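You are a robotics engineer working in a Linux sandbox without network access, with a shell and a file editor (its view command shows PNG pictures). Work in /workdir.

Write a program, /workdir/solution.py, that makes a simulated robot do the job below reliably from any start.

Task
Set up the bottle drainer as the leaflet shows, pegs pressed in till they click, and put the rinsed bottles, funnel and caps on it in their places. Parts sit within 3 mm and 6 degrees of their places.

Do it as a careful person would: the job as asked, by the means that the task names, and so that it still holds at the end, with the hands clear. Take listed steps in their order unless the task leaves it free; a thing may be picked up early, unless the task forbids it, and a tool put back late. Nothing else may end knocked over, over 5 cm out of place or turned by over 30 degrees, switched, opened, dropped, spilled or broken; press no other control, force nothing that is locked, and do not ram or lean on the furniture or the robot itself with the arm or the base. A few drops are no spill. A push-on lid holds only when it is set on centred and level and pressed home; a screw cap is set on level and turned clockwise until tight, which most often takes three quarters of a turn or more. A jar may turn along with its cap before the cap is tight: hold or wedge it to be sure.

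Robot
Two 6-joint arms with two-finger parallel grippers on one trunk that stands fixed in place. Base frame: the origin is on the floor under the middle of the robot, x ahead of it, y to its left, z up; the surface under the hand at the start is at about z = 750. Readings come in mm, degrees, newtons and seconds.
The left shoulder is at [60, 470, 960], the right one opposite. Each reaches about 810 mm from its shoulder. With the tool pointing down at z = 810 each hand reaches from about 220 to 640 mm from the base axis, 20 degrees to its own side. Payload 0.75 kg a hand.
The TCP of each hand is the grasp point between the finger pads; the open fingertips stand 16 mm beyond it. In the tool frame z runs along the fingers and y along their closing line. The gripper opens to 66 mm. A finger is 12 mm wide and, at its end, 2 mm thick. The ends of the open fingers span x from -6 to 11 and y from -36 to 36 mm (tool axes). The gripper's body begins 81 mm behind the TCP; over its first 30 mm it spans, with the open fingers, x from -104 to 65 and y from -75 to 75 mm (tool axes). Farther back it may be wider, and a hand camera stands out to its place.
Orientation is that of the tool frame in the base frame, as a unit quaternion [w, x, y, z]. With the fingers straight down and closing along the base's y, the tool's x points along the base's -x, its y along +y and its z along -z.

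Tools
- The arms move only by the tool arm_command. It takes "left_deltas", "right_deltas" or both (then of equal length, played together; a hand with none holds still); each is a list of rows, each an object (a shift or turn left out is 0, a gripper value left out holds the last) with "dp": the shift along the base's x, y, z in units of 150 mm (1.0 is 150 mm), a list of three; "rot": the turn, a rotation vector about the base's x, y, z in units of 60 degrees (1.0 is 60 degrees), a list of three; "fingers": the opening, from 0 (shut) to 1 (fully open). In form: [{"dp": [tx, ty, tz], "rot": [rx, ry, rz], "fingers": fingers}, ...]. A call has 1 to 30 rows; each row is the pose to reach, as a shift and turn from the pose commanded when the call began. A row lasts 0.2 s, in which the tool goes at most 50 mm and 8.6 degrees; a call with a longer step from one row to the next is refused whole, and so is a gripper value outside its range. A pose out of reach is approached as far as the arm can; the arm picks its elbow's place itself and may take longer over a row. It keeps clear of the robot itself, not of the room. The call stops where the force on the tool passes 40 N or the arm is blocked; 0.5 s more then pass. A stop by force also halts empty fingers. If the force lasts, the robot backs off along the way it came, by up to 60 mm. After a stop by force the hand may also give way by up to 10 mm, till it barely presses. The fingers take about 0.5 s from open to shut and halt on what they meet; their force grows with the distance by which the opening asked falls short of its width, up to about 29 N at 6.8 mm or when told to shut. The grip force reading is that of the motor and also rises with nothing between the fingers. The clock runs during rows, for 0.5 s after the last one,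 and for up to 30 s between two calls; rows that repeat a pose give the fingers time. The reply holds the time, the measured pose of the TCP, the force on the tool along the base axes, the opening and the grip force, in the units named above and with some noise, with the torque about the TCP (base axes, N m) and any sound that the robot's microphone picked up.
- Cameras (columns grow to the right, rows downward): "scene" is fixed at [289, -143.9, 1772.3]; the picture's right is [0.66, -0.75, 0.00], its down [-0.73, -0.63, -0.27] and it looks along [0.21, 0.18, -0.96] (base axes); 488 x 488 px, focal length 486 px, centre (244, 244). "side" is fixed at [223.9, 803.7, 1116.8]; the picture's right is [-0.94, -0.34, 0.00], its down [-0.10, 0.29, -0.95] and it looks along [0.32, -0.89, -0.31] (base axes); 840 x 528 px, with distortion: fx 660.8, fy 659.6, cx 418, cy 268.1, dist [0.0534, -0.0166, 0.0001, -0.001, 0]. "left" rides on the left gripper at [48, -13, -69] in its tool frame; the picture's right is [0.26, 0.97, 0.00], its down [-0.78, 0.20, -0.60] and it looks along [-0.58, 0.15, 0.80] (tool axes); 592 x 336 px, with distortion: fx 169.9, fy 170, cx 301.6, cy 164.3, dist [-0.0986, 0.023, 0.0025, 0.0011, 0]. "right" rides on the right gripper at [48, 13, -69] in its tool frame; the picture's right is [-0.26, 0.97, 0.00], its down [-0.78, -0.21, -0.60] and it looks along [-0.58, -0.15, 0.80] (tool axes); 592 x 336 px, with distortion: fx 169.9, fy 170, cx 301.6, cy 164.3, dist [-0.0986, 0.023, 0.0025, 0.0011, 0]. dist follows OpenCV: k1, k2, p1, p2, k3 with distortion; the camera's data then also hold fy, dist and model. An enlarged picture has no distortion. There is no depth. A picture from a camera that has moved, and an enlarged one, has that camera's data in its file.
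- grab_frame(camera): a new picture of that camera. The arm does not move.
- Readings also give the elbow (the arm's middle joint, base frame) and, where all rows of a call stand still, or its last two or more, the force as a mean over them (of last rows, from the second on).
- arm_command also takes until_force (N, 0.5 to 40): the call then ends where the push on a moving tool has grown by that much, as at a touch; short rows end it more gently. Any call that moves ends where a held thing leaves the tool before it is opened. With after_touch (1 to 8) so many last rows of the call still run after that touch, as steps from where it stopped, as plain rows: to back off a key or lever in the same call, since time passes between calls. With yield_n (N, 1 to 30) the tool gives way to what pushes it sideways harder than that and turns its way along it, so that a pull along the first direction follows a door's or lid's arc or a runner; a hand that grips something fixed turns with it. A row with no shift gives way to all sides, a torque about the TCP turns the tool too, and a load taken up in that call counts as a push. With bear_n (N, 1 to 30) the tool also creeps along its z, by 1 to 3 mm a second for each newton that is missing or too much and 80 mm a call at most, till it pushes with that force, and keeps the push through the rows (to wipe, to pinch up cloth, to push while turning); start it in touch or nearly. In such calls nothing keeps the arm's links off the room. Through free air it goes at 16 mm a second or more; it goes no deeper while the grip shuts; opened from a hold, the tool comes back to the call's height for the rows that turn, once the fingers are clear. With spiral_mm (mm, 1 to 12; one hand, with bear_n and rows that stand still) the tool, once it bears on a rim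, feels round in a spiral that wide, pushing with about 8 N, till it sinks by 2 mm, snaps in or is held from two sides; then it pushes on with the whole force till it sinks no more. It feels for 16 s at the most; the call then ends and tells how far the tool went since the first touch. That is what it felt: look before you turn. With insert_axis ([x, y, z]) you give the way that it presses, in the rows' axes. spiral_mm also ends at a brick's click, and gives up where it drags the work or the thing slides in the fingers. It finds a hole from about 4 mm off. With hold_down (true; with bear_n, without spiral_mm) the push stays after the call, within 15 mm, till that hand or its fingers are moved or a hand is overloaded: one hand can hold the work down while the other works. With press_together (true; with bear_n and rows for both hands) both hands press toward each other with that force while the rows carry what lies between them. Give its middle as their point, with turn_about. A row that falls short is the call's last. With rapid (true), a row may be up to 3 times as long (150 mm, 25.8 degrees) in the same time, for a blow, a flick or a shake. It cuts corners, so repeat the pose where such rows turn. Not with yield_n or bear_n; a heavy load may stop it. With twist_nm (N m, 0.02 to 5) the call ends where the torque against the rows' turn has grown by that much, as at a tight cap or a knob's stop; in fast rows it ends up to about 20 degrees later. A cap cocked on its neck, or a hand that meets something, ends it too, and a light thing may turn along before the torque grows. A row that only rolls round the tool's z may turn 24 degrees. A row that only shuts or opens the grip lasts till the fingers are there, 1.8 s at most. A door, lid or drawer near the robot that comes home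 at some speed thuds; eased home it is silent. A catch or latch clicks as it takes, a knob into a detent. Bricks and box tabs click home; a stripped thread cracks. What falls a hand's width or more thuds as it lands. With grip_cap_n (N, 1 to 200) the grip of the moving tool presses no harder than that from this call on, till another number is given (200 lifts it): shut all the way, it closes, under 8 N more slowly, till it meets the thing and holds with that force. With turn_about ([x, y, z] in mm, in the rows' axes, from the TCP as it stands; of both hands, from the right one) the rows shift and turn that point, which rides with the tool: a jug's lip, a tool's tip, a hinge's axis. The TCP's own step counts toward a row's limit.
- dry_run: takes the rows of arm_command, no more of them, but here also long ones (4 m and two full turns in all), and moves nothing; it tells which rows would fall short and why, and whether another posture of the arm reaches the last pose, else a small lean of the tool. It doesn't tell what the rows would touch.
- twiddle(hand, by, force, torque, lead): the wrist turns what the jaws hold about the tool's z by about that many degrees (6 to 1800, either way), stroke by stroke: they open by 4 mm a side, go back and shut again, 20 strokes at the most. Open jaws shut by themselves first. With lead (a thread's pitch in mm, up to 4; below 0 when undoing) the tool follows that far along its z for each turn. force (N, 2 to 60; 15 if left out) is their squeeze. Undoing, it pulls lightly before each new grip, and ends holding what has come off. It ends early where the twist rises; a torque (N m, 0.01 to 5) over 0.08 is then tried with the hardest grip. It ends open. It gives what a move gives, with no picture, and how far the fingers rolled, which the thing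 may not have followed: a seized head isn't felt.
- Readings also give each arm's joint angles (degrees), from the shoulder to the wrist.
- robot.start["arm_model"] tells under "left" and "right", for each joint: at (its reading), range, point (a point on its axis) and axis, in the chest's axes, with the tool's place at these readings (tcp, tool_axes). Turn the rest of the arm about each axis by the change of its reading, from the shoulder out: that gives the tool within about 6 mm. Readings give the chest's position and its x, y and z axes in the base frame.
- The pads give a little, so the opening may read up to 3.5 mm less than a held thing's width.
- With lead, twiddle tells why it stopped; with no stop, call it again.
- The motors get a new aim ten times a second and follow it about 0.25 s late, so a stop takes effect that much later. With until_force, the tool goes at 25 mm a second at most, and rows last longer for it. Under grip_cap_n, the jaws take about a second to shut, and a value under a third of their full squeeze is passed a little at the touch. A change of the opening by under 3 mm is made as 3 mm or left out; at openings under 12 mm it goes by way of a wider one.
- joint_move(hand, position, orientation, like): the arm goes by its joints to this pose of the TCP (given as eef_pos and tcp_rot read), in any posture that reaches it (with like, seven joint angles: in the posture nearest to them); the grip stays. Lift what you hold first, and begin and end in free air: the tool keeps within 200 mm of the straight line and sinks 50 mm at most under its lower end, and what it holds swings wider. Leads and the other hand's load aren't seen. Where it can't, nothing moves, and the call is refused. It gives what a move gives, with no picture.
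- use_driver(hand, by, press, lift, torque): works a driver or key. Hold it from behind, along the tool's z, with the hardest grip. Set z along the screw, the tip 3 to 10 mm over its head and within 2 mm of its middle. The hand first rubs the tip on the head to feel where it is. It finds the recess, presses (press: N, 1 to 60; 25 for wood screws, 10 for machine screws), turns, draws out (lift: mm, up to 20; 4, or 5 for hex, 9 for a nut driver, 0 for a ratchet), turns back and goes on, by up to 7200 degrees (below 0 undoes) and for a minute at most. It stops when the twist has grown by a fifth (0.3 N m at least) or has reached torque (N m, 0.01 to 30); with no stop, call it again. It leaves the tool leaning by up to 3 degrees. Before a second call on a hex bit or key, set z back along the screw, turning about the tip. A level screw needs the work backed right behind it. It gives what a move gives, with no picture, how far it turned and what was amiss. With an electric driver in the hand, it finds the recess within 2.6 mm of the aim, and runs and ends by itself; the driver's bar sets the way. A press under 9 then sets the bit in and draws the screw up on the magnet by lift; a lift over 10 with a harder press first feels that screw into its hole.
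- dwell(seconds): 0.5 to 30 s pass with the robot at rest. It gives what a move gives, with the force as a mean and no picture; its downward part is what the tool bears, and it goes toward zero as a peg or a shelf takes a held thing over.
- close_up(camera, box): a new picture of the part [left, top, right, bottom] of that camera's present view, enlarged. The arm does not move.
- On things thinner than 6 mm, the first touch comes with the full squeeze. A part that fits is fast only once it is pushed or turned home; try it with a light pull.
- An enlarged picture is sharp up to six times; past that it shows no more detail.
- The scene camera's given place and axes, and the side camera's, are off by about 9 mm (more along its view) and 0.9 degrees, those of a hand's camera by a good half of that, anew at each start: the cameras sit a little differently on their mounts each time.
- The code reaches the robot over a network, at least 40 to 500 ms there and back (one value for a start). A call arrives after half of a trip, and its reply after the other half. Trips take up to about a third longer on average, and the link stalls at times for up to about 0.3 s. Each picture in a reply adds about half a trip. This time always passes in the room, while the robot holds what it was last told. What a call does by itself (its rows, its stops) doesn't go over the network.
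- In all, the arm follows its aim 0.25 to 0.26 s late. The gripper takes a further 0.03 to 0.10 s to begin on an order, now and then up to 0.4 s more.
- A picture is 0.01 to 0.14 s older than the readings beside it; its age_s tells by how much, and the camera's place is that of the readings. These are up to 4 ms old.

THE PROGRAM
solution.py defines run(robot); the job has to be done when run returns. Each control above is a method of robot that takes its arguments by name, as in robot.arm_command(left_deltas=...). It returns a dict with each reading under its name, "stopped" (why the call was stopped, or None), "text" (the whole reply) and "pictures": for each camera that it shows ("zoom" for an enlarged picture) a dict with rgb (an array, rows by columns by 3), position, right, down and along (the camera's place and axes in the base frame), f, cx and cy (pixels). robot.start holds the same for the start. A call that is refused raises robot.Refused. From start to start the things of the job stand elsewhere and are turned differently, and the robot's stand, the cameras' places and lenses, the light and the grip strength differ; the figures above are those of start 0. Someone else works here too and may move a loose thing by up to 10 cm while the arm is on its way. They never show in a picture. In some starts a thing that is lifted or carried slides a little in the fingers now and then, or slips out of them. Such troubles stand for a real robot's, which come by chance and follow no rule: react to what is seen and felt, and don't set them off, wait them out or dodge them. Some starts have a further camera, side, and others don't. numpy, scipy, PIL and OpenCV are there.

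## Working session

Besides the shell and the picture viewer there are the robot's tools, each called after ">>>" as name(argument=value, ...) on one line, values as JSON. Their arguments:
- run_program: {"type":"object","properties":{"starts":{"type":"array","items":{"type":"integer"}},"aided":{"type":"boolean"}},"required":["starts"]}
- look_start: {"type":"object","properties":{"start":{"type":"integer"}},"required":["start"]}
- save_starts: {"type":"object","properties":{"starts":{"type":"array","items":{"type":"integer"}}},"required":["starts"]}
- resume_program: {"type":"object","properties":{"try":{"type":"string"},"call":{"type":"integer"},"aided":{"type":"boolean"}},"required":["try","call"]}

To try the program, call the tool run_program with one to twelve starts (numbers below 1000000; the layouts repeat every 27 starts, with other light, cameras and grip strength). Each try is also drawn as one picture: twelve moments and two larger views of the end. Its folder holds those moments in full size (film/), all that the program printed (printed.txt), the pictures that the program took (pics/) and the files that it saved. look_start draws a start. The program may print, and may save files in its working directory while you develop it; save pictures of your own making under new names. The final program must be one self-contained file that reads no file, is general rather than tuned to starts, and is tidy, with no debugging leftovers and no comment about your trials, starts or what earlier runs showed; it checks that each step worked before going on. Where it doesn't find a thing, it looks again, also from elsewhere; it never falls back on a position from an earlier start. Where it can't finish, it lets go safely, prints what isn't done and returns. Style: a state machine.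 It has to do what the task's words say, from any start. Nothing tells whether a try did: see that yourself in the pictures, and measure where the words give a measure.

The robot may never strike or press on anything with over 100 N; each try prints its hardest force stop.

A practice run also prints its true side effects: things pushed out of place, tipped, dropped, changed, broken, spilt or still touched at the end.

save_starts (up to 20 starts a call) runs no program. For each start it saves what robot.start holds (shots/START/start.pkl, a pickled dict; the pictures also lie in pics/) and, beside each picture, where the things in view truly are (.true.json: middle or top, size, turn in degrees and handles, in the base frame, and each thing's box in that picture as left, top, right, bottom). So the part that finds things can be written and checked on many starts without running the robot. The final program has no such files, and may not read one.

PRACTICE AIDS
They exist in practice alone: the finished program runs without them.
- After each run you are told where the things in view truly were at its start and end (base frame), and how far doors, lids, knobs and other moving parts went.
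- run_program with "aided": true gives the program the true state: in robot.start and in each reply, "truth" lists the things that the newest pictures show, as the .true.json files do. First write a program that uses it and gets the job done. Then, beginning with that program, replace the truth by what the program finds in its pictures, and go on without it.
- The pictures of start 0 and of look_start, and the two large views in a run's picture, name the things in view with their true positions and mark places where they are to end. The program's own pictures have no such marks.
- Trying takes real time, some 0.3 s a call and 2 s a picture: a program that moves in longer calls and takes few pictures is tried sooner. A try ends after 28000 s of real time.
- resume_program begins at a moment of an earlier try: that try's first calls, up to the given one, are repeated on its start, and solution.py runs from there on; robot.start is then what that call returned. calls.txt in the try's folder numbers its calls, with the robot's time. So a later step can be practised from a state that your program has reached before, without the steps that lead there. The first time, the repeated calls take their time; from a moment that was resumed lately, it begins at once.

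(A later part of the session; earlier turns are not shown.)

```bash
cd /workdir; ls; wc -l src/*; cat src/e_plan.py
```

```text
dev
pics
runs
shots
solution.py
src
start0
v
   104 src/a_geometry.py
   210 src/b_shapes.py
   294 src/c_vision.py
   260 src/d_arm.py
   480 src/e_plan.py
   230 src/f_eyes.py
   469 src/g_job.py
  2047 total
# ---------------------------------------------------------------- planning

def clearances(solids, balls):
    """Each ball's distance from the nearest solid, up to 40 mm."""
    gaps = np.full(balls.shape[:-1], 40.0)
    flat, out = balls.reshape(-1, 4), gaps.reshape(-1)
    for solid in solids if len(flat) else ():
        size = np.abs(solid.pose[:3, :3]) @ solid.half + 40
        near = np.flatnonzero(np.abs(flat[:, Z] - solid.pose[Z, 3]) < size[Z] + flat[:, 3])
        near = near[(np.abs(flat[near, :2] - at(solid.pose)[:2]) < size[:2] + flat[near, 3:]).all(1)]
        out[near] = np.minimum(out[near], solid.distance(flat[near, :3]) - flat[near, 3])
    return gaps


def gap_between(balls, others):
    apart = cdist(balls.reshape(-1, 4)[:, :3], others[:, :3]) - others[:, 3]
    return (apart.min(-1).reshape(balls.shape[:-1]) - balls[..., 3]).min(-1)


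def strain(q):
    """A cost of postures that are stretched or near a limit; it soars past one."""
    room = np.nan_to_num(np.minimum(q - LIMITS[:, 0], LIMITS[:, 1] - q), nan=-9)
    cost = ramp(room, np.array([10, 12, 25, 15, 20, 12]), 0) ** 2 * [1, 1, 2, 1, 1, 1] + 4 * np.maximum(-room, 0)
    return np.where((room > -4).all(-1), cost.sum(-1), np.inf)


def crowding(gaps, least, plenty):
    """A cost of narrow gaps; it soars under the least one."""
    cost = 3 * ramp(gaps, plenty, least) ** 2 + 4 * np.maximum(least - gaps, 0)
    return np.where(gaps > least - 4, cost, np.inf)


def rate(arm, ways, opening, solids):
    """The cost of each row of tool poses, from the arm's strain and the hand's room."""
    q = arm.joints(ways)
    cost = strain(q).max(-1) + np.nan_to_num(np.ptp(q, axis=-2).max(-1) / 60) ** 2
    good = np.isfinite(cost)
    if good.any():
        gaps = clearances(solids, arm.balls(q[good], opening, load=False)).min(-2)
        tips = np.flatnonzero(hand_balls(arm.side, opening)[:, Z] > -10)
        cost[good] += crowding(gaps[:, tips].min(-1), 0, 4) + crowding(np.delete(gaps, tips, -1).min(-1), 2, 14)
    return cost


def stooping(arm, tools):
    """A rough cost of tool poses just over the table."""
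    return strain(arm.joints(tools)) + 12 * ramp(tools[..., Z, Z], -.7, -.2) ** 2


def grips(shape):
    """Poses of the tool in a thing's frame, with the cost of carrying and of setting the thing so."""
    top, rolls = shape.top, [0, 180]
    if shape.kind == 'peg':
        ideal, setting = 45, np.r_[grid([38, 50], [35, 45, 52, 60, 68], [0], [4]), grid([44], [60, 68], [0], [12.5])]
        carrying = np.r_[grid([top - 14], [0, 25, 45, 65], rolls, [4]),
                         grid([20, top / 2 + 10, top - 24], [55, 70, 90, 110, 125], rolls, [12.5])]
    elif shape.kind == 'rail':
        ideal, setting, carrying = 25, grid([24], [0, 15, 25, 35, 45], rolls, [9]), np.zeros((0, 4))
    elif shape.kind == 'cap':
        ideal, setting = 25, np.r_[grid([12], [0, 15, 25, 35, 42, 48], rolls, [8]), grid([15.4], [0, 10], rolls, [14])]
        carrying = np.r_[grid([9], [60, 90], rolls, [6]), grid([5], [140, 160, 180], rolls, [12])]
    elif shape.kind == 'funnel':
        ideal, setting = 30, grid([48, 59], [10, 20, 30, 40, 50, 60, 75], rolls, [7])
        carrying = np.r_[grid([56], [0, 90], rolls, [7]), grid([48, 58], [50, 70, 90, 110], rolls, [12])]
    else:
        ideal, setting = 60, grid(top - np.array([14, 26, 45]), [35, 45, 55, 65, 75, 90], rolls, [5])
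        carrying = np.r_[grid([36, 48], [70, 90, 110, 125], rolls, [5]), grid([top - 14], [110, 140, 180], rolls, [5]),
                         grid([36, top - 20], [90], rolls, [13.5])]
    height, tilt, roll, depth = np.r_[setting, carrying].T
    poses = shift(np.outer(height, [0, 0, 1])) @ aimed(FACET if shape.kind == 'bottle' else 0, tilt, roll)
    poses = poses @ shift(np.outer(depth, [0, 0, -1]) - [1.5, 0, 0])
    body = hand_balls(1, shape.width + 6)
    gaps = clearances(shape.solids, carry_balls(poses, body[body[:, Z] < -50])).min(-1)
    to_carry = crowding(gaps, 2, 8) + (depth > 10) * 1.5 + (depth > 13) * 3
    to_set = np.where(np.arange(len(poses)) < len(setting), ((tilt - ideal) / 40) ** 2 + roll / 360, np.inf)
    fit = gaps > 2
    return poses[fit], to_carry[fit], to_set[fit]


def attitudes(shape, fallen=False):
    """The ways in which a thing rests on a plane: the steadiest one, or all in which it may lie after a fall."""
    tilts = {'peg': [92], 'funnel': [0, 108], 'cap': [0, 90], 'rail': [0], 'bottle': [-90, 180]}[shape.kind]
    rests = [spin(Y, tilt) for tilt in tilts] + [spin(X, 90)] * (shape.kind == 'bottle')
    poses = []
    for rest in rests if fallen else rests[:1]:
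        rest = shift(0, 0, -(carry_balls(rest, shape.balls) @ UNDERSIDE)[:, Z].min()) @ rest
        upright = shape.round and abs(rest[Z, Z]) > .99
        poses.append(spin(Z, np.arange(1 if upright else 30) * 12.0) @ rest)
    return np.concatenate(poses)


def roomy(shape):
    """The opening with which the fingers go around a thing."""
    return min(OPEN, shape.width + (10 if shape.kind == 'cap' else 16))


def loose(shape):
    """The opening with which the fingers let a thing go."""
    return shape.width + {'cap': 7, 'bottle': 14, 'drainer': 15}.get(shape.kind, 10)


def hover_height(thing):
    """How far above its place a thing is clear of what it goes on or into."""
    if thing.shape.kind in ('bottle', 'funnel'):
        return thing.base.shape.top - thing.place[Z, 3] + 10
    return {'peg': 17.0, 'rail': 14.0, 'cap': 20.0}[thing.shape.kind]


def rail_way(side):
    """Poses of the rail from its place, for the arm on one side.

    The corner farthest from the shoulder dips into the trough first. The rail then slides against the trough's end
    and its side, which square it, and is laid flat.
    """
    out = np.array([1, -side, 1])
    corner = out * [16.8, 109.8, 0]
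    x, y, z, roll, pitch = np.transpose([(-3, -3, 13, 8, 1.2), (-3, -3, 3.5, 8, 1.2), (-3, 3, 3.5, 8, 1.2),
                                         (-3, 2.5, 3, 8, 0), (3, 1.5, 3, 8, 0), (2.5, 1.5, 2, 0, 0)])
    return shift(corner + out * np.c_[x, y, z]) @ spin(X, side * pitch) @ spin(Y, roll) @ shift(-corner)


STANDOFF, LIFT, REGRIP_COST = 45.0, 30.0, 2.5
FACET = 5.5                                    # off its wide axis, a bottle has flats that lie well on the pads
LINE_OF_SIGHT = np.array([-.15, 0, .989])      # of a hand's camera past the fingers, in the tool frame
SHOULDER_UP = -np.eye(6)[1]
UNDERSIDE = np.r_[np.eye(3), [[0, 0, -1]]]     # takes balls to their lowest points
SPOUT_DROPS = (2.0, 12.0, 24.0, 36.0, 48.0)
Move = namedtuple('Move', 'cost arm grip drop', defaults=(0.0,))     # grip: the tool's pose in the thing's frame


def cheapest(moves):
    return min(moves, key=lambda move: move.cost)


class Room:
    """Where things stand, and what the arms can do there."""

    def __init__(self, things):
        self.things, self.deck, self.centre, self.trays, self.backdrop = things, None, None, [], []
        self.furniture = [block((100, 1100), (-900, 900), (600, TABLE)), block((-300, 165), (-700, 700), (600, 835))]

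    def pose(self, thing, deck=None):
        return thing.pose if thing.seat is None else (self.deck if deck is None else deck) @ thing.seat

    def move(self, correction):
        self.deck = correction @ self.deck
        self.centre = at(self.deck)[:2]
        for solids in (self.trays, self.backdrop):
            solids[:] = [solid.placed(correction) for solid in solids]
        for thing in self.things:
            thing.pose = None if thing.pose is None else correction @ thing.pose

    def add_tray(self, shape, pose):
        x, y = shape.corners.max(0)[:2]
        self.trays += [solid.placed(level(pose, 0)) for solid in open_box(x, y, 4, TABLE, TRAY, TRAY_RIM)]

    def add_backdrop(self, tray):
        """The leaflet behind the drainer and the basket behind the parts tray, as near as they may stand."""
        x, y = self.centre
        front = max([tray[X, 3] + 127] + [thing.pose[X, 3] + 28 for thing in self.things
                                          if thing.shape is CAP and thing.pose is not None])
        self.backdrop = [block((0, 60), (-170, 340), (0, 290)).placed(shift(x + 118, y, TABLE) @ spin(Y, 22)),
                         block((front, front + 350), (y - 450, y - 165), (TABLE, TABLE + 85))]

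    def admits(self, shape, poses):
        """Whether a thing can be at some poses; the backdrop may stand farther back than is reckoned with."""
        solids = self.furniture + self.stands() + [solid.placed(shift(50, 0, 0)) for solid in self.backdrop]
        return clearances(solids, carry_balls(poses, shape.balls)).min(-1) > -7

    def make_way(self, thing):
        """Takes the backdrop to stand behind a thing that has fallen there."""
        balls = carry_balls(thing.pose, thing.shape.balls)
        for k in range(len(self.backdrop)):
            while clearances(self.backdrop[k:k + 1], balls).min() < -3:
                self.backdrop[k] = self.backdrop[k].placed(shift(3, 0, 0))

    def stands(self):
        """The trays and the drainer."""
        drainer = [] if self.deck is None else open_box(98, 128, 3, TABLE - DECK, 0, 5)
        return self.trays + [solid.placed(self.deck) for solid in drainer]

    def solids(self, *leaving_out):
        return self.furniture + self.backdrop + self.stands() + [
            solid.placed(self.pose(thing)) for thing in self.things
            if thing not in leaving_out and self.pose(thing) is not None for solid in thing.shape.solids]

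    def floor(self, point):
        """The height of the table, tray or deck under a point."""
        heights = np.array([TABLE, TRAY, DECK])
        probes = np.c_[np.tile(point[:2], (3, 1)), heights - 1.5, np.zeros(3)]
        return heights[clearances(self.stands(), probes) < 0].max(initial=TABLE)

    def allot(self, thing):
        """Gives a place one of the like loose parts: one that may lie in the way, else the one most in the open."""
        def rank(part):
            urgent = (part.fallen or part.slot is None and part.shape is not CAP) and thing.tries < 4
            return urgent, -np.inf if part.pose is None else part.pose[Y, 3]
        best = max((part for part in self.things
                    if part.shape is thing.shape and part.colour == thing.colour and part.seat is None), key=rank)
        for key in ('pose', 'slot', 'relayed', 'fallen'):
            vars(thing)[key], vars(best)[key] = vars(best)[key], vars(thing)[key]

    def takes(self, arm, thing, poses, where=None):
        """For each grip, the best way to take a thing from where it is, or from elsewhere; retries differ."""
        poses = thing.shape.turns @ poses[:, None]
        tools = (self.pose(thing) if where is None else where) @ poses
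        ways = [tools @ shift(0, 0, -STANDOFF), tools @ shift(0, 0, -18), tools, shift(0, 0, LIFT) @ tools]
        cost = rate(arm, np.stack(ways, 2), roomy(thing.shape), self.solids(thing))
        closing = np.concatenate([hand_balls(arm.side, opening)
                                  for opening in np.linspace(thing.shape.width, roomy(thing.shape), 4)])
        rims = clearances(self.stands(), carry_balls(tools, closing[closing[:, Z] > 0])).min(-1)
        cost += 30 * ramp(rims, .3, -1)
        cost += np.random.default_rng(thing.tries).random(cost.shape) * np.clip(thing.tries - 1, 0, 2)
        return [Move(row.min(), arm, turned_grips[row.argmin()]) for turned_grips, row in zip(poses, cost)]

    def sets(self, arm, thing, poses):
        """For each grip, the best way to set a thing in its place."""
        poses, solids, moves = thing.shape.turns @ poses[:, None], self.solids(thing), []
        for drop in SPOUT_DROPS if thing.shape is FUNNEL else (0.0,):
            place = shift(0, 0, drop) @ self.deck @ thing.place
            ways = [shift(0, 0, height) @ place @ poses for height in np.linspace(0, hover_height(thing) - drop, 4)]
            ways += [place @ poses @ shift(0, 0, -back) for back in (STANDOFF / 2, STANDOFF)]
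            ways += [place @ rail_way(arm.side)[-2] @ poses] if thing.shape is RAIL else []
            cost = rate(arm, np.stack(ways, 2), loose(thing.shape), solids) + drop / 12
            moves.append([Move(row.min(), arm, turned_grips[row.argmin()], drop)
                          for turned_grips, row in zip(poses, cost)])
        return [cheapest(choices) for choices in zip(*moves)]

    def final_grips(self, arm, thing):
        """The grips with which an arm can set a thing, the best first."""
        poses, to_carry, to_set = grips(thing.shape)
        fit = np.isfinite(to_set)
        moves = [Move(move.cost + cost, arm, pose) for move, pose, cost
                 in zip(self.sets(arm, thing, poses[fit]), poses[fit], (to_carry + to_set)[fit])]
        return sorted((move for move in moves if np.isfinite(move.cost)), key=lambda move: move.cost)

    def fetching(self, arms, thing):
        """The best way to take a thing, and whether it has to be gripped anew then."""
        poses, to_carry, _ = grips(thing.shape)
        finals = [move for arm in arms for move in self.final_grips(arm, thing)]
        direct, passed = [Move(np.inf, None, None)], [Move(np.inf, None, None)]
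        for arm in arms:
            moves = [move for move in finals if move.arm is arm]
            takes = self.takes(arm, thing, np.array([move.grip for move in moves])) if moves else []
            direct += [take._replace(cost=take.cost + move.cost) for take, move in zip(takes, moves)]
        if finals and cheapest(finals).cost + REGRIP_COST < cheapest(direct).cost:
            takes = [take._replace(cost=take.cost + cost)
                     for arm in arms for take, cost in zip(self.takes(arm, thing, poses), to_carry)]
            for take in sorted(takes, key=lambda take: take.cost)[:36]:
                if take.cost + cheapest(finals).cost + REGRIP_COST < cheapest(direct + passed).cost:
                    passed.append(take._replace(cost=take.cost + min(regrip_costs(thing, take, finals))))
        best = cheapest(direct + passed)
        if not np.isfinite(best.cost):
            raise Trouble(f'no hand can bring the {thing.name} to its place')
        return best, best.cost < cheapest(direct).cost

    def resting_places(self, thing):
        """Poses in which a thing would lie free on the table or in a tray."""
        shape, rests = thing.shape, attitudes(thing.shape)
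        spots = grid(self.centre[X] + np.arange(-150, 61, 21), self.centre[Y] + np.arange(-380, 341, 24), [0])
        spots[:, Z] = [self.floor(spot) for spot in spots]
        poses = shift(spots[spots[:, Z] < DECK, None] - carry(rests, [shape.middle])[:, 0] * [1, 1, 0]) @ rests
        balls = carry_balls(shift(0, 0, 12) @ poses, shape.balls[::3])
        return poses[clearances(self.solids(thing), balls).min(-1) > 11.5]

    def relay(self, arm):
        """The tool's pose for laying down what it holds where it is easily taken anew, and how it will lie then.

        Where the hand cannot lay the thing level, it lets it go with its lowest point on the spot.
        """
        thing, shape = arm.held, arm.held.shape
        poses, solids, chance = self.resting_places(thing), self.solids(thing), np.random.default_rng(thing.tries)
        finals = [move for hand in (arm, arm.partner) for move in self.final_grips(hand, thing)[:5]]
        onward = np.full(len(poses), 12.0)
        for cost, hand, grip, _ in finals:
            onward = np.minimum(onward, cost + stooping(hand, poses[:, None] @ shape.turns @ grip).min(-1))
        for swing in (0, 15, -15, 35, -35, 60, -60):
            tools = poses[:, None] @ shape.turns @ inv(arm.grip) @ spin(Y, swing)
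            cost = stooping(arm, tools) / 2 + onward[:, None] + chance.random(tools.shape[:2])
            spots, turns = np.unravel_index(np.argsort(cost, None)[:400], cost.shape)
            rests, tools = poses[spots] @ shape.turns[turns], tools[spots, turns]
            lying, held = (carry_balls(pose, shape.balls) @ UNDERSIDE for pose in (rests, tools @ arm.grip))
            steps = (lying - held)[np.arange(len(held)), held[..., Z].argmin(-1)]
            steps[:, Z] = lying[..., Z].min(-1) - held[..., Z].min(-1) + .5
            tools = shift(steps) @ tools
            ways = np.stack([tools, shift(0, 0, LIFT) @ tools, tools @ shift(0, 0, -STANDOFF)], 1)
            cost, choices = rate(arm, ways, loose(shape), solids) / 2, []
            for k in np.argsort(cost + onward[spots])[:16]:
                taking = [move.cost + self.takes(move.arm, thing, move.grip[None], rests[k])[0].cost for move in finals]
                choices.append((cost[k] + min(taking + [12]), k))
            cost, k = min(choices, default=(np.inf, 0))
            if cost < 15:
                return tools[k], rests[k]
        raise Trouble(f'there is no spot to put the {thing.name} down')

    def meeting(self, thing, first, seconds):
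        """Where in the air one hand gives a thing to the other: its pose, and the taker's grip."""
        middle = shift(-thing.shape.middle)
        attitudes = twist(np.c_[np.zeros((2500, 3)), Rotation.random(2500, 1).as_rotvec(degrees=True)])
        points = grid([270, 340, 410], [-90, 0, 90], [1010, 1080])
        poses = (shift(points)[:, None] @ attitudes @ middle).reshape(-1, 4, 4)
        giving = first.arm.joints(poses @ first.grip)
        cost = strain(giving) + np.abs(giving - first.arm.q).max(-1) / 150 + (poses[:, Z, 3] - 1000) / 200
        poses, cost, solids = poses[np.isfinite(cost)], cost[np.isfinite(cost)], self.solids(thing)
        backs = shift(np.outer([0, STANDOFF, 2 * STANDOFF], [0, 0, -1]))
        for second in seconds:
            ways = [move.arm.joints((poses @ move.grip)[:, None] @ backs) for move in (first, second)]
            total = cost + second.cost + sum(strain(q).max(-1) + np.ptp(q, axis=1).max(-1) / 50 for q in ways)
            for k in np.argsort(total)[:min(60, np.isfinite(total).sum())]:
                hands = [move.arm.balls(q[k], OPEN, load=False) for move, q in zip((first, second), ways)]
                hands.append(carry_balls(poses[k], thing.shape.balls))
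                if (min(clearances(solids, balls).min() for balls in hands) > 35
                        and gap_between(hands[0][0, -9:], hands[1][0, -9:]) > 30):
                    return poses[k], second.grip
        raise Trouble(f'the hands cannot meet to pass the {thing.name}')


def second_grips(shape, first, moves):
    """The ways in which a second hand can grip what the first one holds, the best first."""
    backs = shift(np.outer([0, 20, STANDOFF], [0, 0, -1]))
    holding = carry_balls(first.grip, hand_balls(first.arm.side, shape.width))
    leaving = carry_balls(first.grip @ backs, hand_balls(first.arm.side, loose(shape))).reshape(-1, 4)
    found = []
    for move in moves[:24]:
        poses = shape.turns @ move.grip
        coming = carry_balls(poses[:, None] @ backs, hand_balls(move.arm.side, roomy(shape)))
        gripping = carry_balls(poses, hand_balls(move.arm.side, shape.width))
        gaps = np.minimum(gap_between(coming, holding).min(-1), gap_between(gripping, leaving))
        found += [Move(move.cost + cost, move.arm, pose) for pose, cost in zip(poses, crowding(gaps, 2, 12))]
    return sorted(found, key=lambda move: move.cost)


def regrip_costs(thing, first, finals):
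    """The costs of getting from a first grip to a final one: from hand to hand, and by way of the table."""
    shape, by_table = thing.shape, REGRIP_COST + min([move.cost for move in finals], default=0) + 6 * thing.relayed
    if shape is FUNNEL or shape is CAP and first.grip[Z, Z] < -.6:
        return np.inf, by_table + 3 * (shape is CAP)
    seconds = second_grips(shape, first, [move for move in finals if move.arm is not first.arm])
    return REGRIP_COST + (seconds[0].cost if seconds else np.inf), by_table + (20 if shape is CAP else 3)


def exits(arm, q):
    """Costs and waypoints of getting clear from a posture: by the shoulder, straight up or straight back."""
    tool, steps = arm.tool(q), [(lift, q + lift * SHOULDER_UP) for lift in (4, 8, 13, 19, 27)]
    for far in (50, 100):
        postures = arm.joints(np.array([shift(0, 0, far) @ tool, tool @ shift(0, 0, -far)]))
        steps += [(far / 3, step) for step in postures if strain(step) < 4 and np.abs(step - q).max() < 30]
    return [(0, [])] + [(cost, [step]) for cost, step in steps]


def ways_over(arm, goal):
    """Lists of waypoints that get clear at either end, the plainest first."""
    ways = [(a + b + max(a, b) / 2, first + last) for a, first in exits(arm, arm.q) for b, last in exits(arm, goal)]
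    return [waypoints for _, waypoints in sorted(ways, key=lambda way: way[0])]


def ways_round(arm, goal):
    """Lists of waypoints on which some joints move before the others."""
    start, chance = arm.q, np.random.default_rng(0)
    for _ in range(120):
        via = start + chance.integers(2, size=6) * (goal - start) + chance.normal(0, [12, 12, 15, 9, 9, 0])
        yield [start + 8 * SHOULDER_UP] * chance.integers(2) + [np.clip(via + 15 * SHOULDER_UP, *LIMITS.T)]


def route(room, arm, goal, opening=None):
    """Waypoints to some joint angles, and the room to spare on them."""
    solids, others = room.solids(arm.held), arm.partner.balls()

    def spare(waypoints):
        corners = [arm.q] + waypoints + [goal]
        q = np.concatenate([np.linspace(a, b, 2 + int(np.abs(b - a).max() / 2)) for a, b in zip(corners, corners[1:])])
        balls = arm.balls(q, max(arm.opening, opening or 0))
        gaps = clearances(solids, balls).min(-1)
        gaps[::3] = np.minimum(gaps[::3], gap_between(balls[::3, ::3], others[::3]) - 10)
        gone = np.r_[0, np.cumsum(norm(np.diff(at(arm.tool(q)), axis=0)))]
        needed = np.minimum(25, np.minimum(gaps[0] - 3 + .2 * gone, gaps[-1] - 3 + .2 * (gone[-1] - gone)))
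        return (gaps - needed).min() - 50 * (gaps.min() < min(gaps[0], 0) - 3)

    best, most = [], -np.inf
    for ways in (ways_over, ways_round):
        for waypoints in ways(arm, goal):
            best, most = max((best, most), (waypoints, spare(waypoints)), key=lambda way: way[1])
            if most >= 0:
                break
        if most > -8 or most < -45 and not arm.partner.held:
            break
    return [q for q in best for _ in range(2)], most


def lookouts(room, arm, target, distances, lowest):
    """Postures in which a hand's camera sees a point past the fingers, and the lines of sight."""
    attitudes = aimed(*grid(np.arange(-180, 180, 20), np.arange(0, 91, 15), np.arange(-180, 180, 30)).T)
    sight = attitudes[:, :3, :3] @ LINE_OF_SIGHT
    steep = -sight[:, Z] > np.sin(np.radians(lowest))
    attitudes, sight = attitudes[steep], sight[steep]
    eyes = np.concatenate([shift(target - far * sight) @ attitudes for far in distances])
    q, sight = arm.joints(eyes @ shift(-at(arm.mount))), np.tile(sight, (len(distances), 1))
    good = strain(q) < 1.2
    good[good] = clearances(room.solids(), arm.balls(q[good], OPEN)[:, ::2]).min(-1) > 38
    return q[good], sight[good]


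def in_sight(arm, q, points):
    """For each posture, the share of some points that a hand's camera has in its picture, clear of the fingers."""
    local = carry(inv(arm.camera(q)), points)
    fingers = carry_balls(inv(arm.mount), hand_balls(arm.side, OPEN))
    fingers = fingers[fingers[:, Z] > 25]
    far = norm(fingers[:, :3])
    cosines = local / norm(local)[..., None] @ (fingers[:, :3] / far[:, None]).T
    hidden = (cosines > np.cos(np.arcsin(fingers[:, 3] / far) + .03)).any(-1)
    return ((np.abs(local[..., :2]) < local[..., Z:] * [1.4, .88]).all(-1) & ~hidden).mean(-1)


def outposts(room, worker, ways, points):
    """Postures, the best first, from which the idle hand sees the points that go with each of a worker's poses."""
    watcher, postures, every = worker.partner, worker.joints(ways), points.reshape(-1, 3)
    target = (at(room.deck) + 2 * every.mean(0)) / 3
    q, sight = lookouts(room, watcher, target, (300, 370, 440), 24)
    toward = target - at(watcher.camera())
    if 250 < norm(toward) < 480:
        q, sight = np.r_[[watcher.q], q], np.r_[[toward / norm(toward)], sight]
    own, far = every.mean(0) - at(worker.camera(postures[0])), np.abs(q - watcher.q).max(1)
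    corners = carry(room.deck, grid([-98, 0, 98], [-128, 0, 128], [0]))
    cost = (strain(q) + 2.5 * (sight @ own / norm(own)) ** 2 + 6 * (sight[:, Z] + .6) ** 2
            + norm(at(watcher.camera(q)) - target) / 200 + np.minimum(far, 8 + far / 10) / 10
            - 8 * in_sight(watcher, q, every) - 3 * in_sight(watcher, q, corners))
    q, cost = q[np.argsort(cost)[:600]], np.sort(cost)[:600]
    hands, lenses, solids = worker.balls(postures, load=False)[:, ::2], at(watcher.camera(q)), room.solids()
    for hand, marks in zip(hands, points):
        lines = marks[:, None] + np.linspace(.08, .6, 14)[:, None] * (lenses[:, None] - marks)[:, :, None]
        lines = np.concatenate([lines, np.zeros(lines.shape[:-1] + (1,))], -1)
        blocked = np.minimum(clearances(solids, lines).min(-1), gap_between(lines, hand)) < 3
        cost += 5 * blocked.mean(1) / len(ways)
    q = q[np.argsort(cost)[:200]]
    return q[gap_between(watcher.balls(q, OPEN)[:, ::2], np.r_[hands.reshape(-1, 4), worker.balls()]) > 45]


def overlooks(room, arm, spot, slant):
    """Postures, the best first, from which a hand's camera sees all round a spot of the table, at some slant."""
    target = np.r_[spot[:2], DECK + 40]
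    q, sight = lookouts(room, arm, target, (280, 340, 400), 30)
    corners = target + grid([-100, 0, 100], [-130, 0, 130], [-40, 90])
    return q[np.argsort(strain(q) + 6 * norm(sight - slant) ** 2 - 8 * in_sight(arm, q, corners))]


def telling_postures(arm, q, deck, count):
    """Those among some postures whose pictures of the deck tell most about an arm's errors."""
    loose_errors = ARM_FREEDOM * np.r_[np.ones(12), 10, 10, 1, 1, 1]
    seen = np.array([inv(arm.camera(q, arm.errors + step)) @ deck for step in .01 * np.diag(loose_errors)])
    slopes = np.moveaxis(untwist(inv(inv(arm.camera(q)) @ deck) @ seen), 0, -1) / .01
    news = np.einsum('nia,nib,i->nab', slopes, slopes, np.array([.4, .4, .6, .15, .15, .08]) ** -2.)
    known, chosen, last = np.eye(len(loose_errors)), [], arm.q
    for _ in range(count):
        gain = np.linalg.slogdet(known + news)[1] - np.abs(q - last).max(1) / 150
        known, last = known + news[gain.argmax()], q[gain.argmax()]
        chosen.append(last)
    ordered = [arm.q]
    while chosen:
        ordered.append(chosen.pop(int(np.argmin([np.abs(p - ordered[-1]).max() for p in chosen]))))
    return ordered[1:]


def fit_errors(arms, sightings, deck):
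    """Fits the arms' errors and the deck's pose to the deck as their cameras saw it."""
    def unpack(values):
        errors = dict(zip(arms, values[3:].reshape(len(arms), -1) * ARM_FREEDOM))
        return errors, deck @ twist([20 * values[0], 20 * values[1], 0, 0, 0, 2 * values[2]])

    def misses(values):
        errors, pose = unpack(values)
        return np.concatenate([values] + [weight @ untwist(inv(arm.camera(q, errors[arm]) @ seen) @ pose)
                                          for arm, q, seen, weight in sightings])
    start = np.concatenate([np.zeros(3)] + [arm.errors / ARM_FREEDOM for arm in arms])
    result = least_squares(misses, start, loss='soft_l1', f_scale=2, max_nfev=25, xtol=1e-4)
    errors, pose = unpack(result.x)
    for arm in arms:
        arm.errors = errors[arm]
    return pose, np.abs(result.fun[len(start):].reshape(-1, 6)).max(1)
```

```bash
cd /workdir; cat src/f_eyes.py
```

```text
# ---------------------------------------------------------------- looking

RESTING = [8, 8, .8, .4, .4, 5]         # how far a guess may be off: along and about x, y and z
LEANING = [8, 8, 5, 6, 6, 6]
UNMOVED = [2, 2, 2, 3, 3, 3]
STEADY = [1, .7, 1, .7, 1, 1]
IN_HAND = [4, 1, 4, 1.5, 5, 3]
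SLIPPED = [8, 1, 8, 3, 8, 5]
SEATED = [3, 3, 2, 3, 3, 5]
LEANING_ONLY = [.2, .2, .2, 2, 2, .1]
SUNK = {'peg': 1.3, 'rail': 0}          # up to what height over its floor a thing's contour does not show
SURE = .65                              # the support of a fit that has found its thing
ARMS_APART = 2, .6                      # by how much the two arms may disagree, in mm and degrees
FLAT = [3, 3, .5, .03, .03, 1]          # the deck in the scene camera, in the idle hand's and in the working hand's
ASKEW = [3, 3, 1.5, .3, .3, 1]
CLOSE_BY = [2, 2, 1.5, .25, .25, .3]
WORKPLACE = (480, -50), (190, 200)      # the middle and half size of where the drainer may stand
REGIONS = {'left': ((-260, 160), (90, 480)), 'middle': ((-260, 160), (-200, 200)), 'right': ((-270, 140), (-480, -90))}


class Eyes:
    """Takes pictures and finds things in them."""

    def __init__(self, robot, arms, room):
        self.robot, self.arms, self.room = robot, {arm.name: arm for arm in arms}, room
        self.scene = camera_pose(robot.start['pictures']['scene'])
        self.white = {camera: np.array([212., 212., 192.]) for camera in ('scene', 'left', 'right')}

    def look(self, camera, points, whole=False):
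        """A view of some points, enlarged as far as they allow; the arms are masked out."""
        pose = self.scene if camera == 'scene' else self.arms[camera].camera()
        first = self.robot.start['pictures'][camera]
        size, local = np.array(first['rgb'].shape[1::-1]), carry(inv(pose), points)
        local[:, Z] = np.maximum(local[:, Z], np.abs(local[:, :2]).max(1) / 2)
        pixels = cv2.projectPoints(local, np.zeros(3), np.zeros(3), lens(first), first.get('dist'))[0][:, 0]
        low, high = np.clip(pixels.min(0) - 8, 0, size), np.clip(pixels.max(0) + 8, 0, size)
        half = size * max(((high - low) / size).max(), 1 / 6) / 2
        if whole or half[X] > .42 * size[X]:
            picture = self.robot.grab_frame(camera=camera)['pictures'][camera]
        else:
            middle = np.clip((low + high) / 2, half + .01, size - half - .01)
            picture = self.robot.close_up(camera=camera, box=[*middle - half, *middle + half])['pictures']['zoom']
        view = View(picture, pose, self.white[camera])
        view.camera = camera
        view.hide_balls(np.concatenate([arm.balls(load=False) + [0, 0, 0, 1.5 if arm.name == camera else 4]
                                        for arm in self.arms.values()]))
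        return view

    def without_clutter(self, view, thing=None, point=None, deck=None):
        """The view with the other things masked out, or those that may cover a thing at a point or blend with it."""
        cover = np.zeros(view.clear.shape, np.uint8)
        for other in self.room.things:
            pose = self.room.pose(other, deck)
            if pose is not None and (thing is None or other not in (thing, thing.base)):
                middle = carry(pose, [other.shape.middle])[0]
                if (point is None or other.colour == thing.colour
                        or norm(middle - at(view.pose)) < norm(point - at(view.pose))):
                    cover |= view.silhouette(other.shape, pose)
        return view.masked(cover, 5)

    def fit(self, views, thing, guess, spread, reach=6.0):
        """Fits a thing; where a hand holds it, spread is along that tool's axes."""
        middle, about, squeeze = carry(guess, [thing.shape.middle])[0], None, np.eye(4)
        for arm in self.arms.values():
            if arm.held is thing:
                about, squeeze = arm.tool(), arm.squeeze(thing.shape, guess)
        views = [self.without_clutter(view, thing, middle) for view in views]
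        floor = self.room.floor(middle) + SUNK[thing.shape.kind] if thing.shape.kind in SUNK else 0
        return Fit(views, thing.shape, thing.colour, guess, spread, about, reach, squeeze, floor)

    def best_fit(self, views, thing, starts):
        """Fits a thing from one start after the other; near the first it is likelier to be."""
        def merit(fit):
            return fit.support * ramp(fit.seen, 0, 40) - .15 * ramp(thing.shape.apart(fit.pose, starts[0][0]), 1, 6)
        return best_of((self.fit(views, thing, *start) for start in starts), merit, .85)

    def fit_loose(self, views, thing, guess, spread=RESTING):
        nearby = [(shift(offset) @ guess, spread, 3.5) for offset in grid([0, -6, 6], [0, -6, 6], [0])]
        return self.best_fit(views, thing, [(guess, np.minimum(spread, UNMOVED), 3), (guess, spread, 6)] + nearby
                             + [(guess, LEANING, 9)])

    def fit_seated(self, views, thing):
        """Fits a thing on the drainer; a peg that is home can only lean."""
        pose = self.room.pose(thing)
        if thing.clicked:
            views = [self.without_clutter(view, thing, at(pose)) for view in views]
            return Fit(views, thing.shape, thing.colour, pose, LEANING_ONLY, pose, 4, floor=DECK + SUNK['peg'])
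        return self.fit_loose(views, thing, pose, SEATED)

    def fit_held(self, views, arm, spread=IN_HAND):
        """Fits what a hand holds, also where it has swung or slid between the fingers."""
        swung = [(arm.tool() @ spin(Y, swing) @ arm.grip, SLIPPED, 13) for swing in (0, 10, -10, 22, -22, 36, -36)]
        return self.best_fit(views, arm.held, [(arm.load(), spread, 1 + spread[X]), (arm.load(), IN_HAND, 3)] + swung)

    def fit_deck(self, view, guess, spread, reach):
        return Fit([self.without_clutter(view, deck=guess)], DRAINER, 'white', guess, spread, guess, reach)

    def search_deck(self, view, known, middle, half, turns, spread):
        """Finds the drainer in a view: where it was known to be, or else within a rectangle."""
        hits = spot(view, DRAINER, 'white', shift(0, 0, DECK) @ spin(Z, turns), middle, half)
        if not any(thing.seat is not None for thing in self.room.things):
            self.white[view.camera] = whiteness(view, hits[0][1])
            view.rgb = (view.raw / self.white[view.camera]).astype(np.float32)
        shakes = np.random.default_rng(0).normal(0, np.multiply(spread, [.25, .25, .7, 1, 1, .6]), (16, 6))
        guesses = [] if known is None else [known]
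        guesses += [pose @ shake for shake in [np.eye(4), *twist(shakes)] for _, pose in hits[:3]]
        return best_of((self.fit_deck(view, pose, spread, 12) for pose in guesses), lambda fit: fit.support, .92)

    def find_drainer(self, camera):
        """Whether a camera finds the drainer; the scene camera's first sight of it also levels that camera."""
        room, first = self.room, self.room.deck is None
        middle, half = WORKPLACE if first else (room.centre - [45, 0], (75, 130))
        view = self.look(camera, grid([240, 740], [-340, 250], [TABLE]))
        tilted = first or camera != 'scene'
        free = np.array([1, 1, tilted, tilted, tilted, 1]) + .03
        turns = np.arange(-24, 25, 4) + (0 if first else yaw(room.deck))
        fit = self.search_deck(view, room.deck, middle, half, turns, free * [15, 15, 12, 1, 1, 4])
        fit = self.fit_deck(self.look(camera, around(DRAINER, fit.pose, 15)), fit.pose, free * [5, 5, 9, 1, 1, 2], 4)
        if fit.support < .75 or fit.seen < 80:
            return False
        room.deck = level(fit.pose, DECK)
        if first:
            room.centre = at(room.deck)[:2]
            self.scene = room.deck @ inv(fit.pose) @ self.scene if camera == 'scene' else self.scene
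        return True

    def bounds(self, name):
        return np.array(REGIONS[name], float) + self.room.centre[:, None]

    def region(self, name, camera='scene'):
        """A view of a part of the table, with its middle and half size."""
        limits = self.bounds(name)
        return self.look(camera, grid(*limits, [TABLE, TABLE + 60])), limits.mean(1), np.ptp(limits, axis=1) / 2 - 20

    def find_tray(self, region, shape, colour):
        view, middle, half = region
        hits = spot(view, shape, colour, shift(0, 0, TRAY_RIM) @ spin(Z, np.arange(-12, 13, 3)), middle, half)
        fits = [Fit([view], shape, colour, pose, [8, 8, 2, .4, .4, 6], reach=5) for _, pose in hits[:3]]
        pose = max(fits, key=lambda fit: fit.support).pose
        self.room.add_tray(shape, pose)
        return pose

    def search(self, regions, thing, fallen, enough):
        """The pose of a thing in some regions, on a spot where nothing known lies; None if it is not there."""
        shape, fits = thing.shape, []
        for view, middle, half in regions:
            rests = shift(0, 0, TRAY) @ attitudes(shape, fallen)
            hits = spot(self.without_clutter(view), shape, thing.colour, rests, middle, half, 3)
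            for score, pose in hits[:12 if fallen else 6]:
                centre = carry(pose, [shape.middle])
                seen = view.back(view.project(centre)[0], centre[0, Z] + self.room.floor(centre[0]) - TRAY)
                if score > .15:
                    fits.append(self.fit([view], thing, shift((seen - centre)[0]) @ pose, RESTING, reach=5))
        fits = [fit for fit in fits if fit.seen > 40 and fit.support > enough]
        return max(fits, key=lambda fit: fit.support).pose if fits else None

    def find_trays(self, regions):
        """Puts the trays and the pegs' holder in the room; gives the poses of the parts tray and the holder."""
        self.room.trays = []
        self.find_tray(regions['left'], BOTTLE_TRAY, 'black')
        tray = self.find_tray(regions['right'], PARTS_TRAY, 'blue')
        holder = level(tray, HOLDER_TOP) @ shift(69, 0, 0)
        holder = level(Fit([regions['right'][0]], HOLDER, 'black', holder, RESTING).pose, HOLDER_TOP)
        self.room.trays += [solid.placed(holder) for solid in HOLDER.solids]
        return tray, holder

    def find_parts(self):
        """Finds whatever is neither in its place nor in a hand: as it was laid out, or as it has fallen."""
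        room, regions = self.room, {name: self.region(name) for name in REGIONS}
        tray, holder = self.find_trays(regions)
        held = [arm.held for arm in self.arms.values()]
        loose_things = [thing for thing in room.things if thing.seat is None and thing not in held]
        for thing in loose_things:
            thing.pose = None if thing.slot is None else holder @ shift(0, thing.slot, 0)
            if thing.tries and thing.pose is None:
                fit = self.fit_loose(regions['middle'][:1], thing, room.deck @ thing.place, SEATED)
                thing.seat = inv(room.deck) @ fit.pose if fit.support > .75 and fit.seen > 30 else None
        for fallen, enough in ((False, .75), (True, .75), (True, .6)):
            for thing in loose_things:
                if room.pose(thing) is None and (fallen or thing.shape.kind != 'peg'):
                    names = regions if fallen else ['right' if thing.shape in (CAP, RAIL) else 'left']
                    thing.pose = self.search([regions[name] for name in names], thing, fallen, enough)
                    thing.fallen = fallen
        if not room.backdrop:
            room.add_backdrop(tray)

    def find_fallen(self, thing, spot, guess):
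        """The pose of a thing near a spot, from three cameras, however it lies or leans; None if it is not there."""
        space = np.r_[spot[:2], TABLE] + grid(*[np.arange(-150, 151, 4)] * 2, np.arange(4, 140, 4))
        views = [self.look(camera, space[::997]) for camera in ('scene', 'left', 'right')]
        for view in views:
            view.doubt = ARMS_APART

        def guesses():
            yield guess
            for view in views:
                yield self.search([(view, spot[:2], (150, 150))], thing, True, .6)
            yield from hunt([self.without_clutter(view) for view in views], thing.shape, thing.colour, space)[:10]

        def fits():
            for pose in (pose for pose in guesses() if pose is not None):
                for spread in (RESTING, LEANING, LEANING, LEANING):
                    fit = self.fit(views, thing, pose, spread, 5)
                    yield fit
                    if spread is LEANING:
                        pose = fit.pose
                        if fit.support < .45:
                            break
        fit = best_of(fits(), lambda fit: fit.support * ramp(fit.seen, 0, 80), .88)
        return fit.pose if fit.support * ramp(fit.seen, 0, 80) > .72 else None

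    def compare(self, arm, thing, pose):
        """Three cameras' views of a thing near the deck, shifted so that they agree on where the deck is."""
        room, found = self.room, False
        points = np.r_[around(DRAINER, room.deck, 0), around(thing.shape, pose, 5)]
        height = carry(pose, [thing.shape.middle])[0, Z] - DECK
        views = [self.look(camera, points, camera == arm.name) for camera in ('scene', arm.partner.name, arm.name)]
        for view, spread, least in zip(views, (FLAT, ASKEW, CLOSE_BY), (60, 60, 80)):
            fit = self.fit_deck(view.masked(view.silhouette(thing.shape, pose), 15), room.deck, spread, 2 * spread[X])
            own = view.camera == arm.name
            if fit.seen > least and fit.support > .75:
                if not found and (view.camera == 'scene' or norm(at(fit.pose) - at(room.deck)) > 3):
                    room.deck = level(fit.pose, DECK)
                view.pose, found = room.deck @ inv(fit.pose) @ view.pose, True
                view.doubt = (.5, .15) if own else (.5 + .007 * height, .5)
            else:
                view.doubt = (.8, .25) if own else ARMS_APART
        if not found:
            raise Trouble('the drainer is not where it was')
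        return views
```

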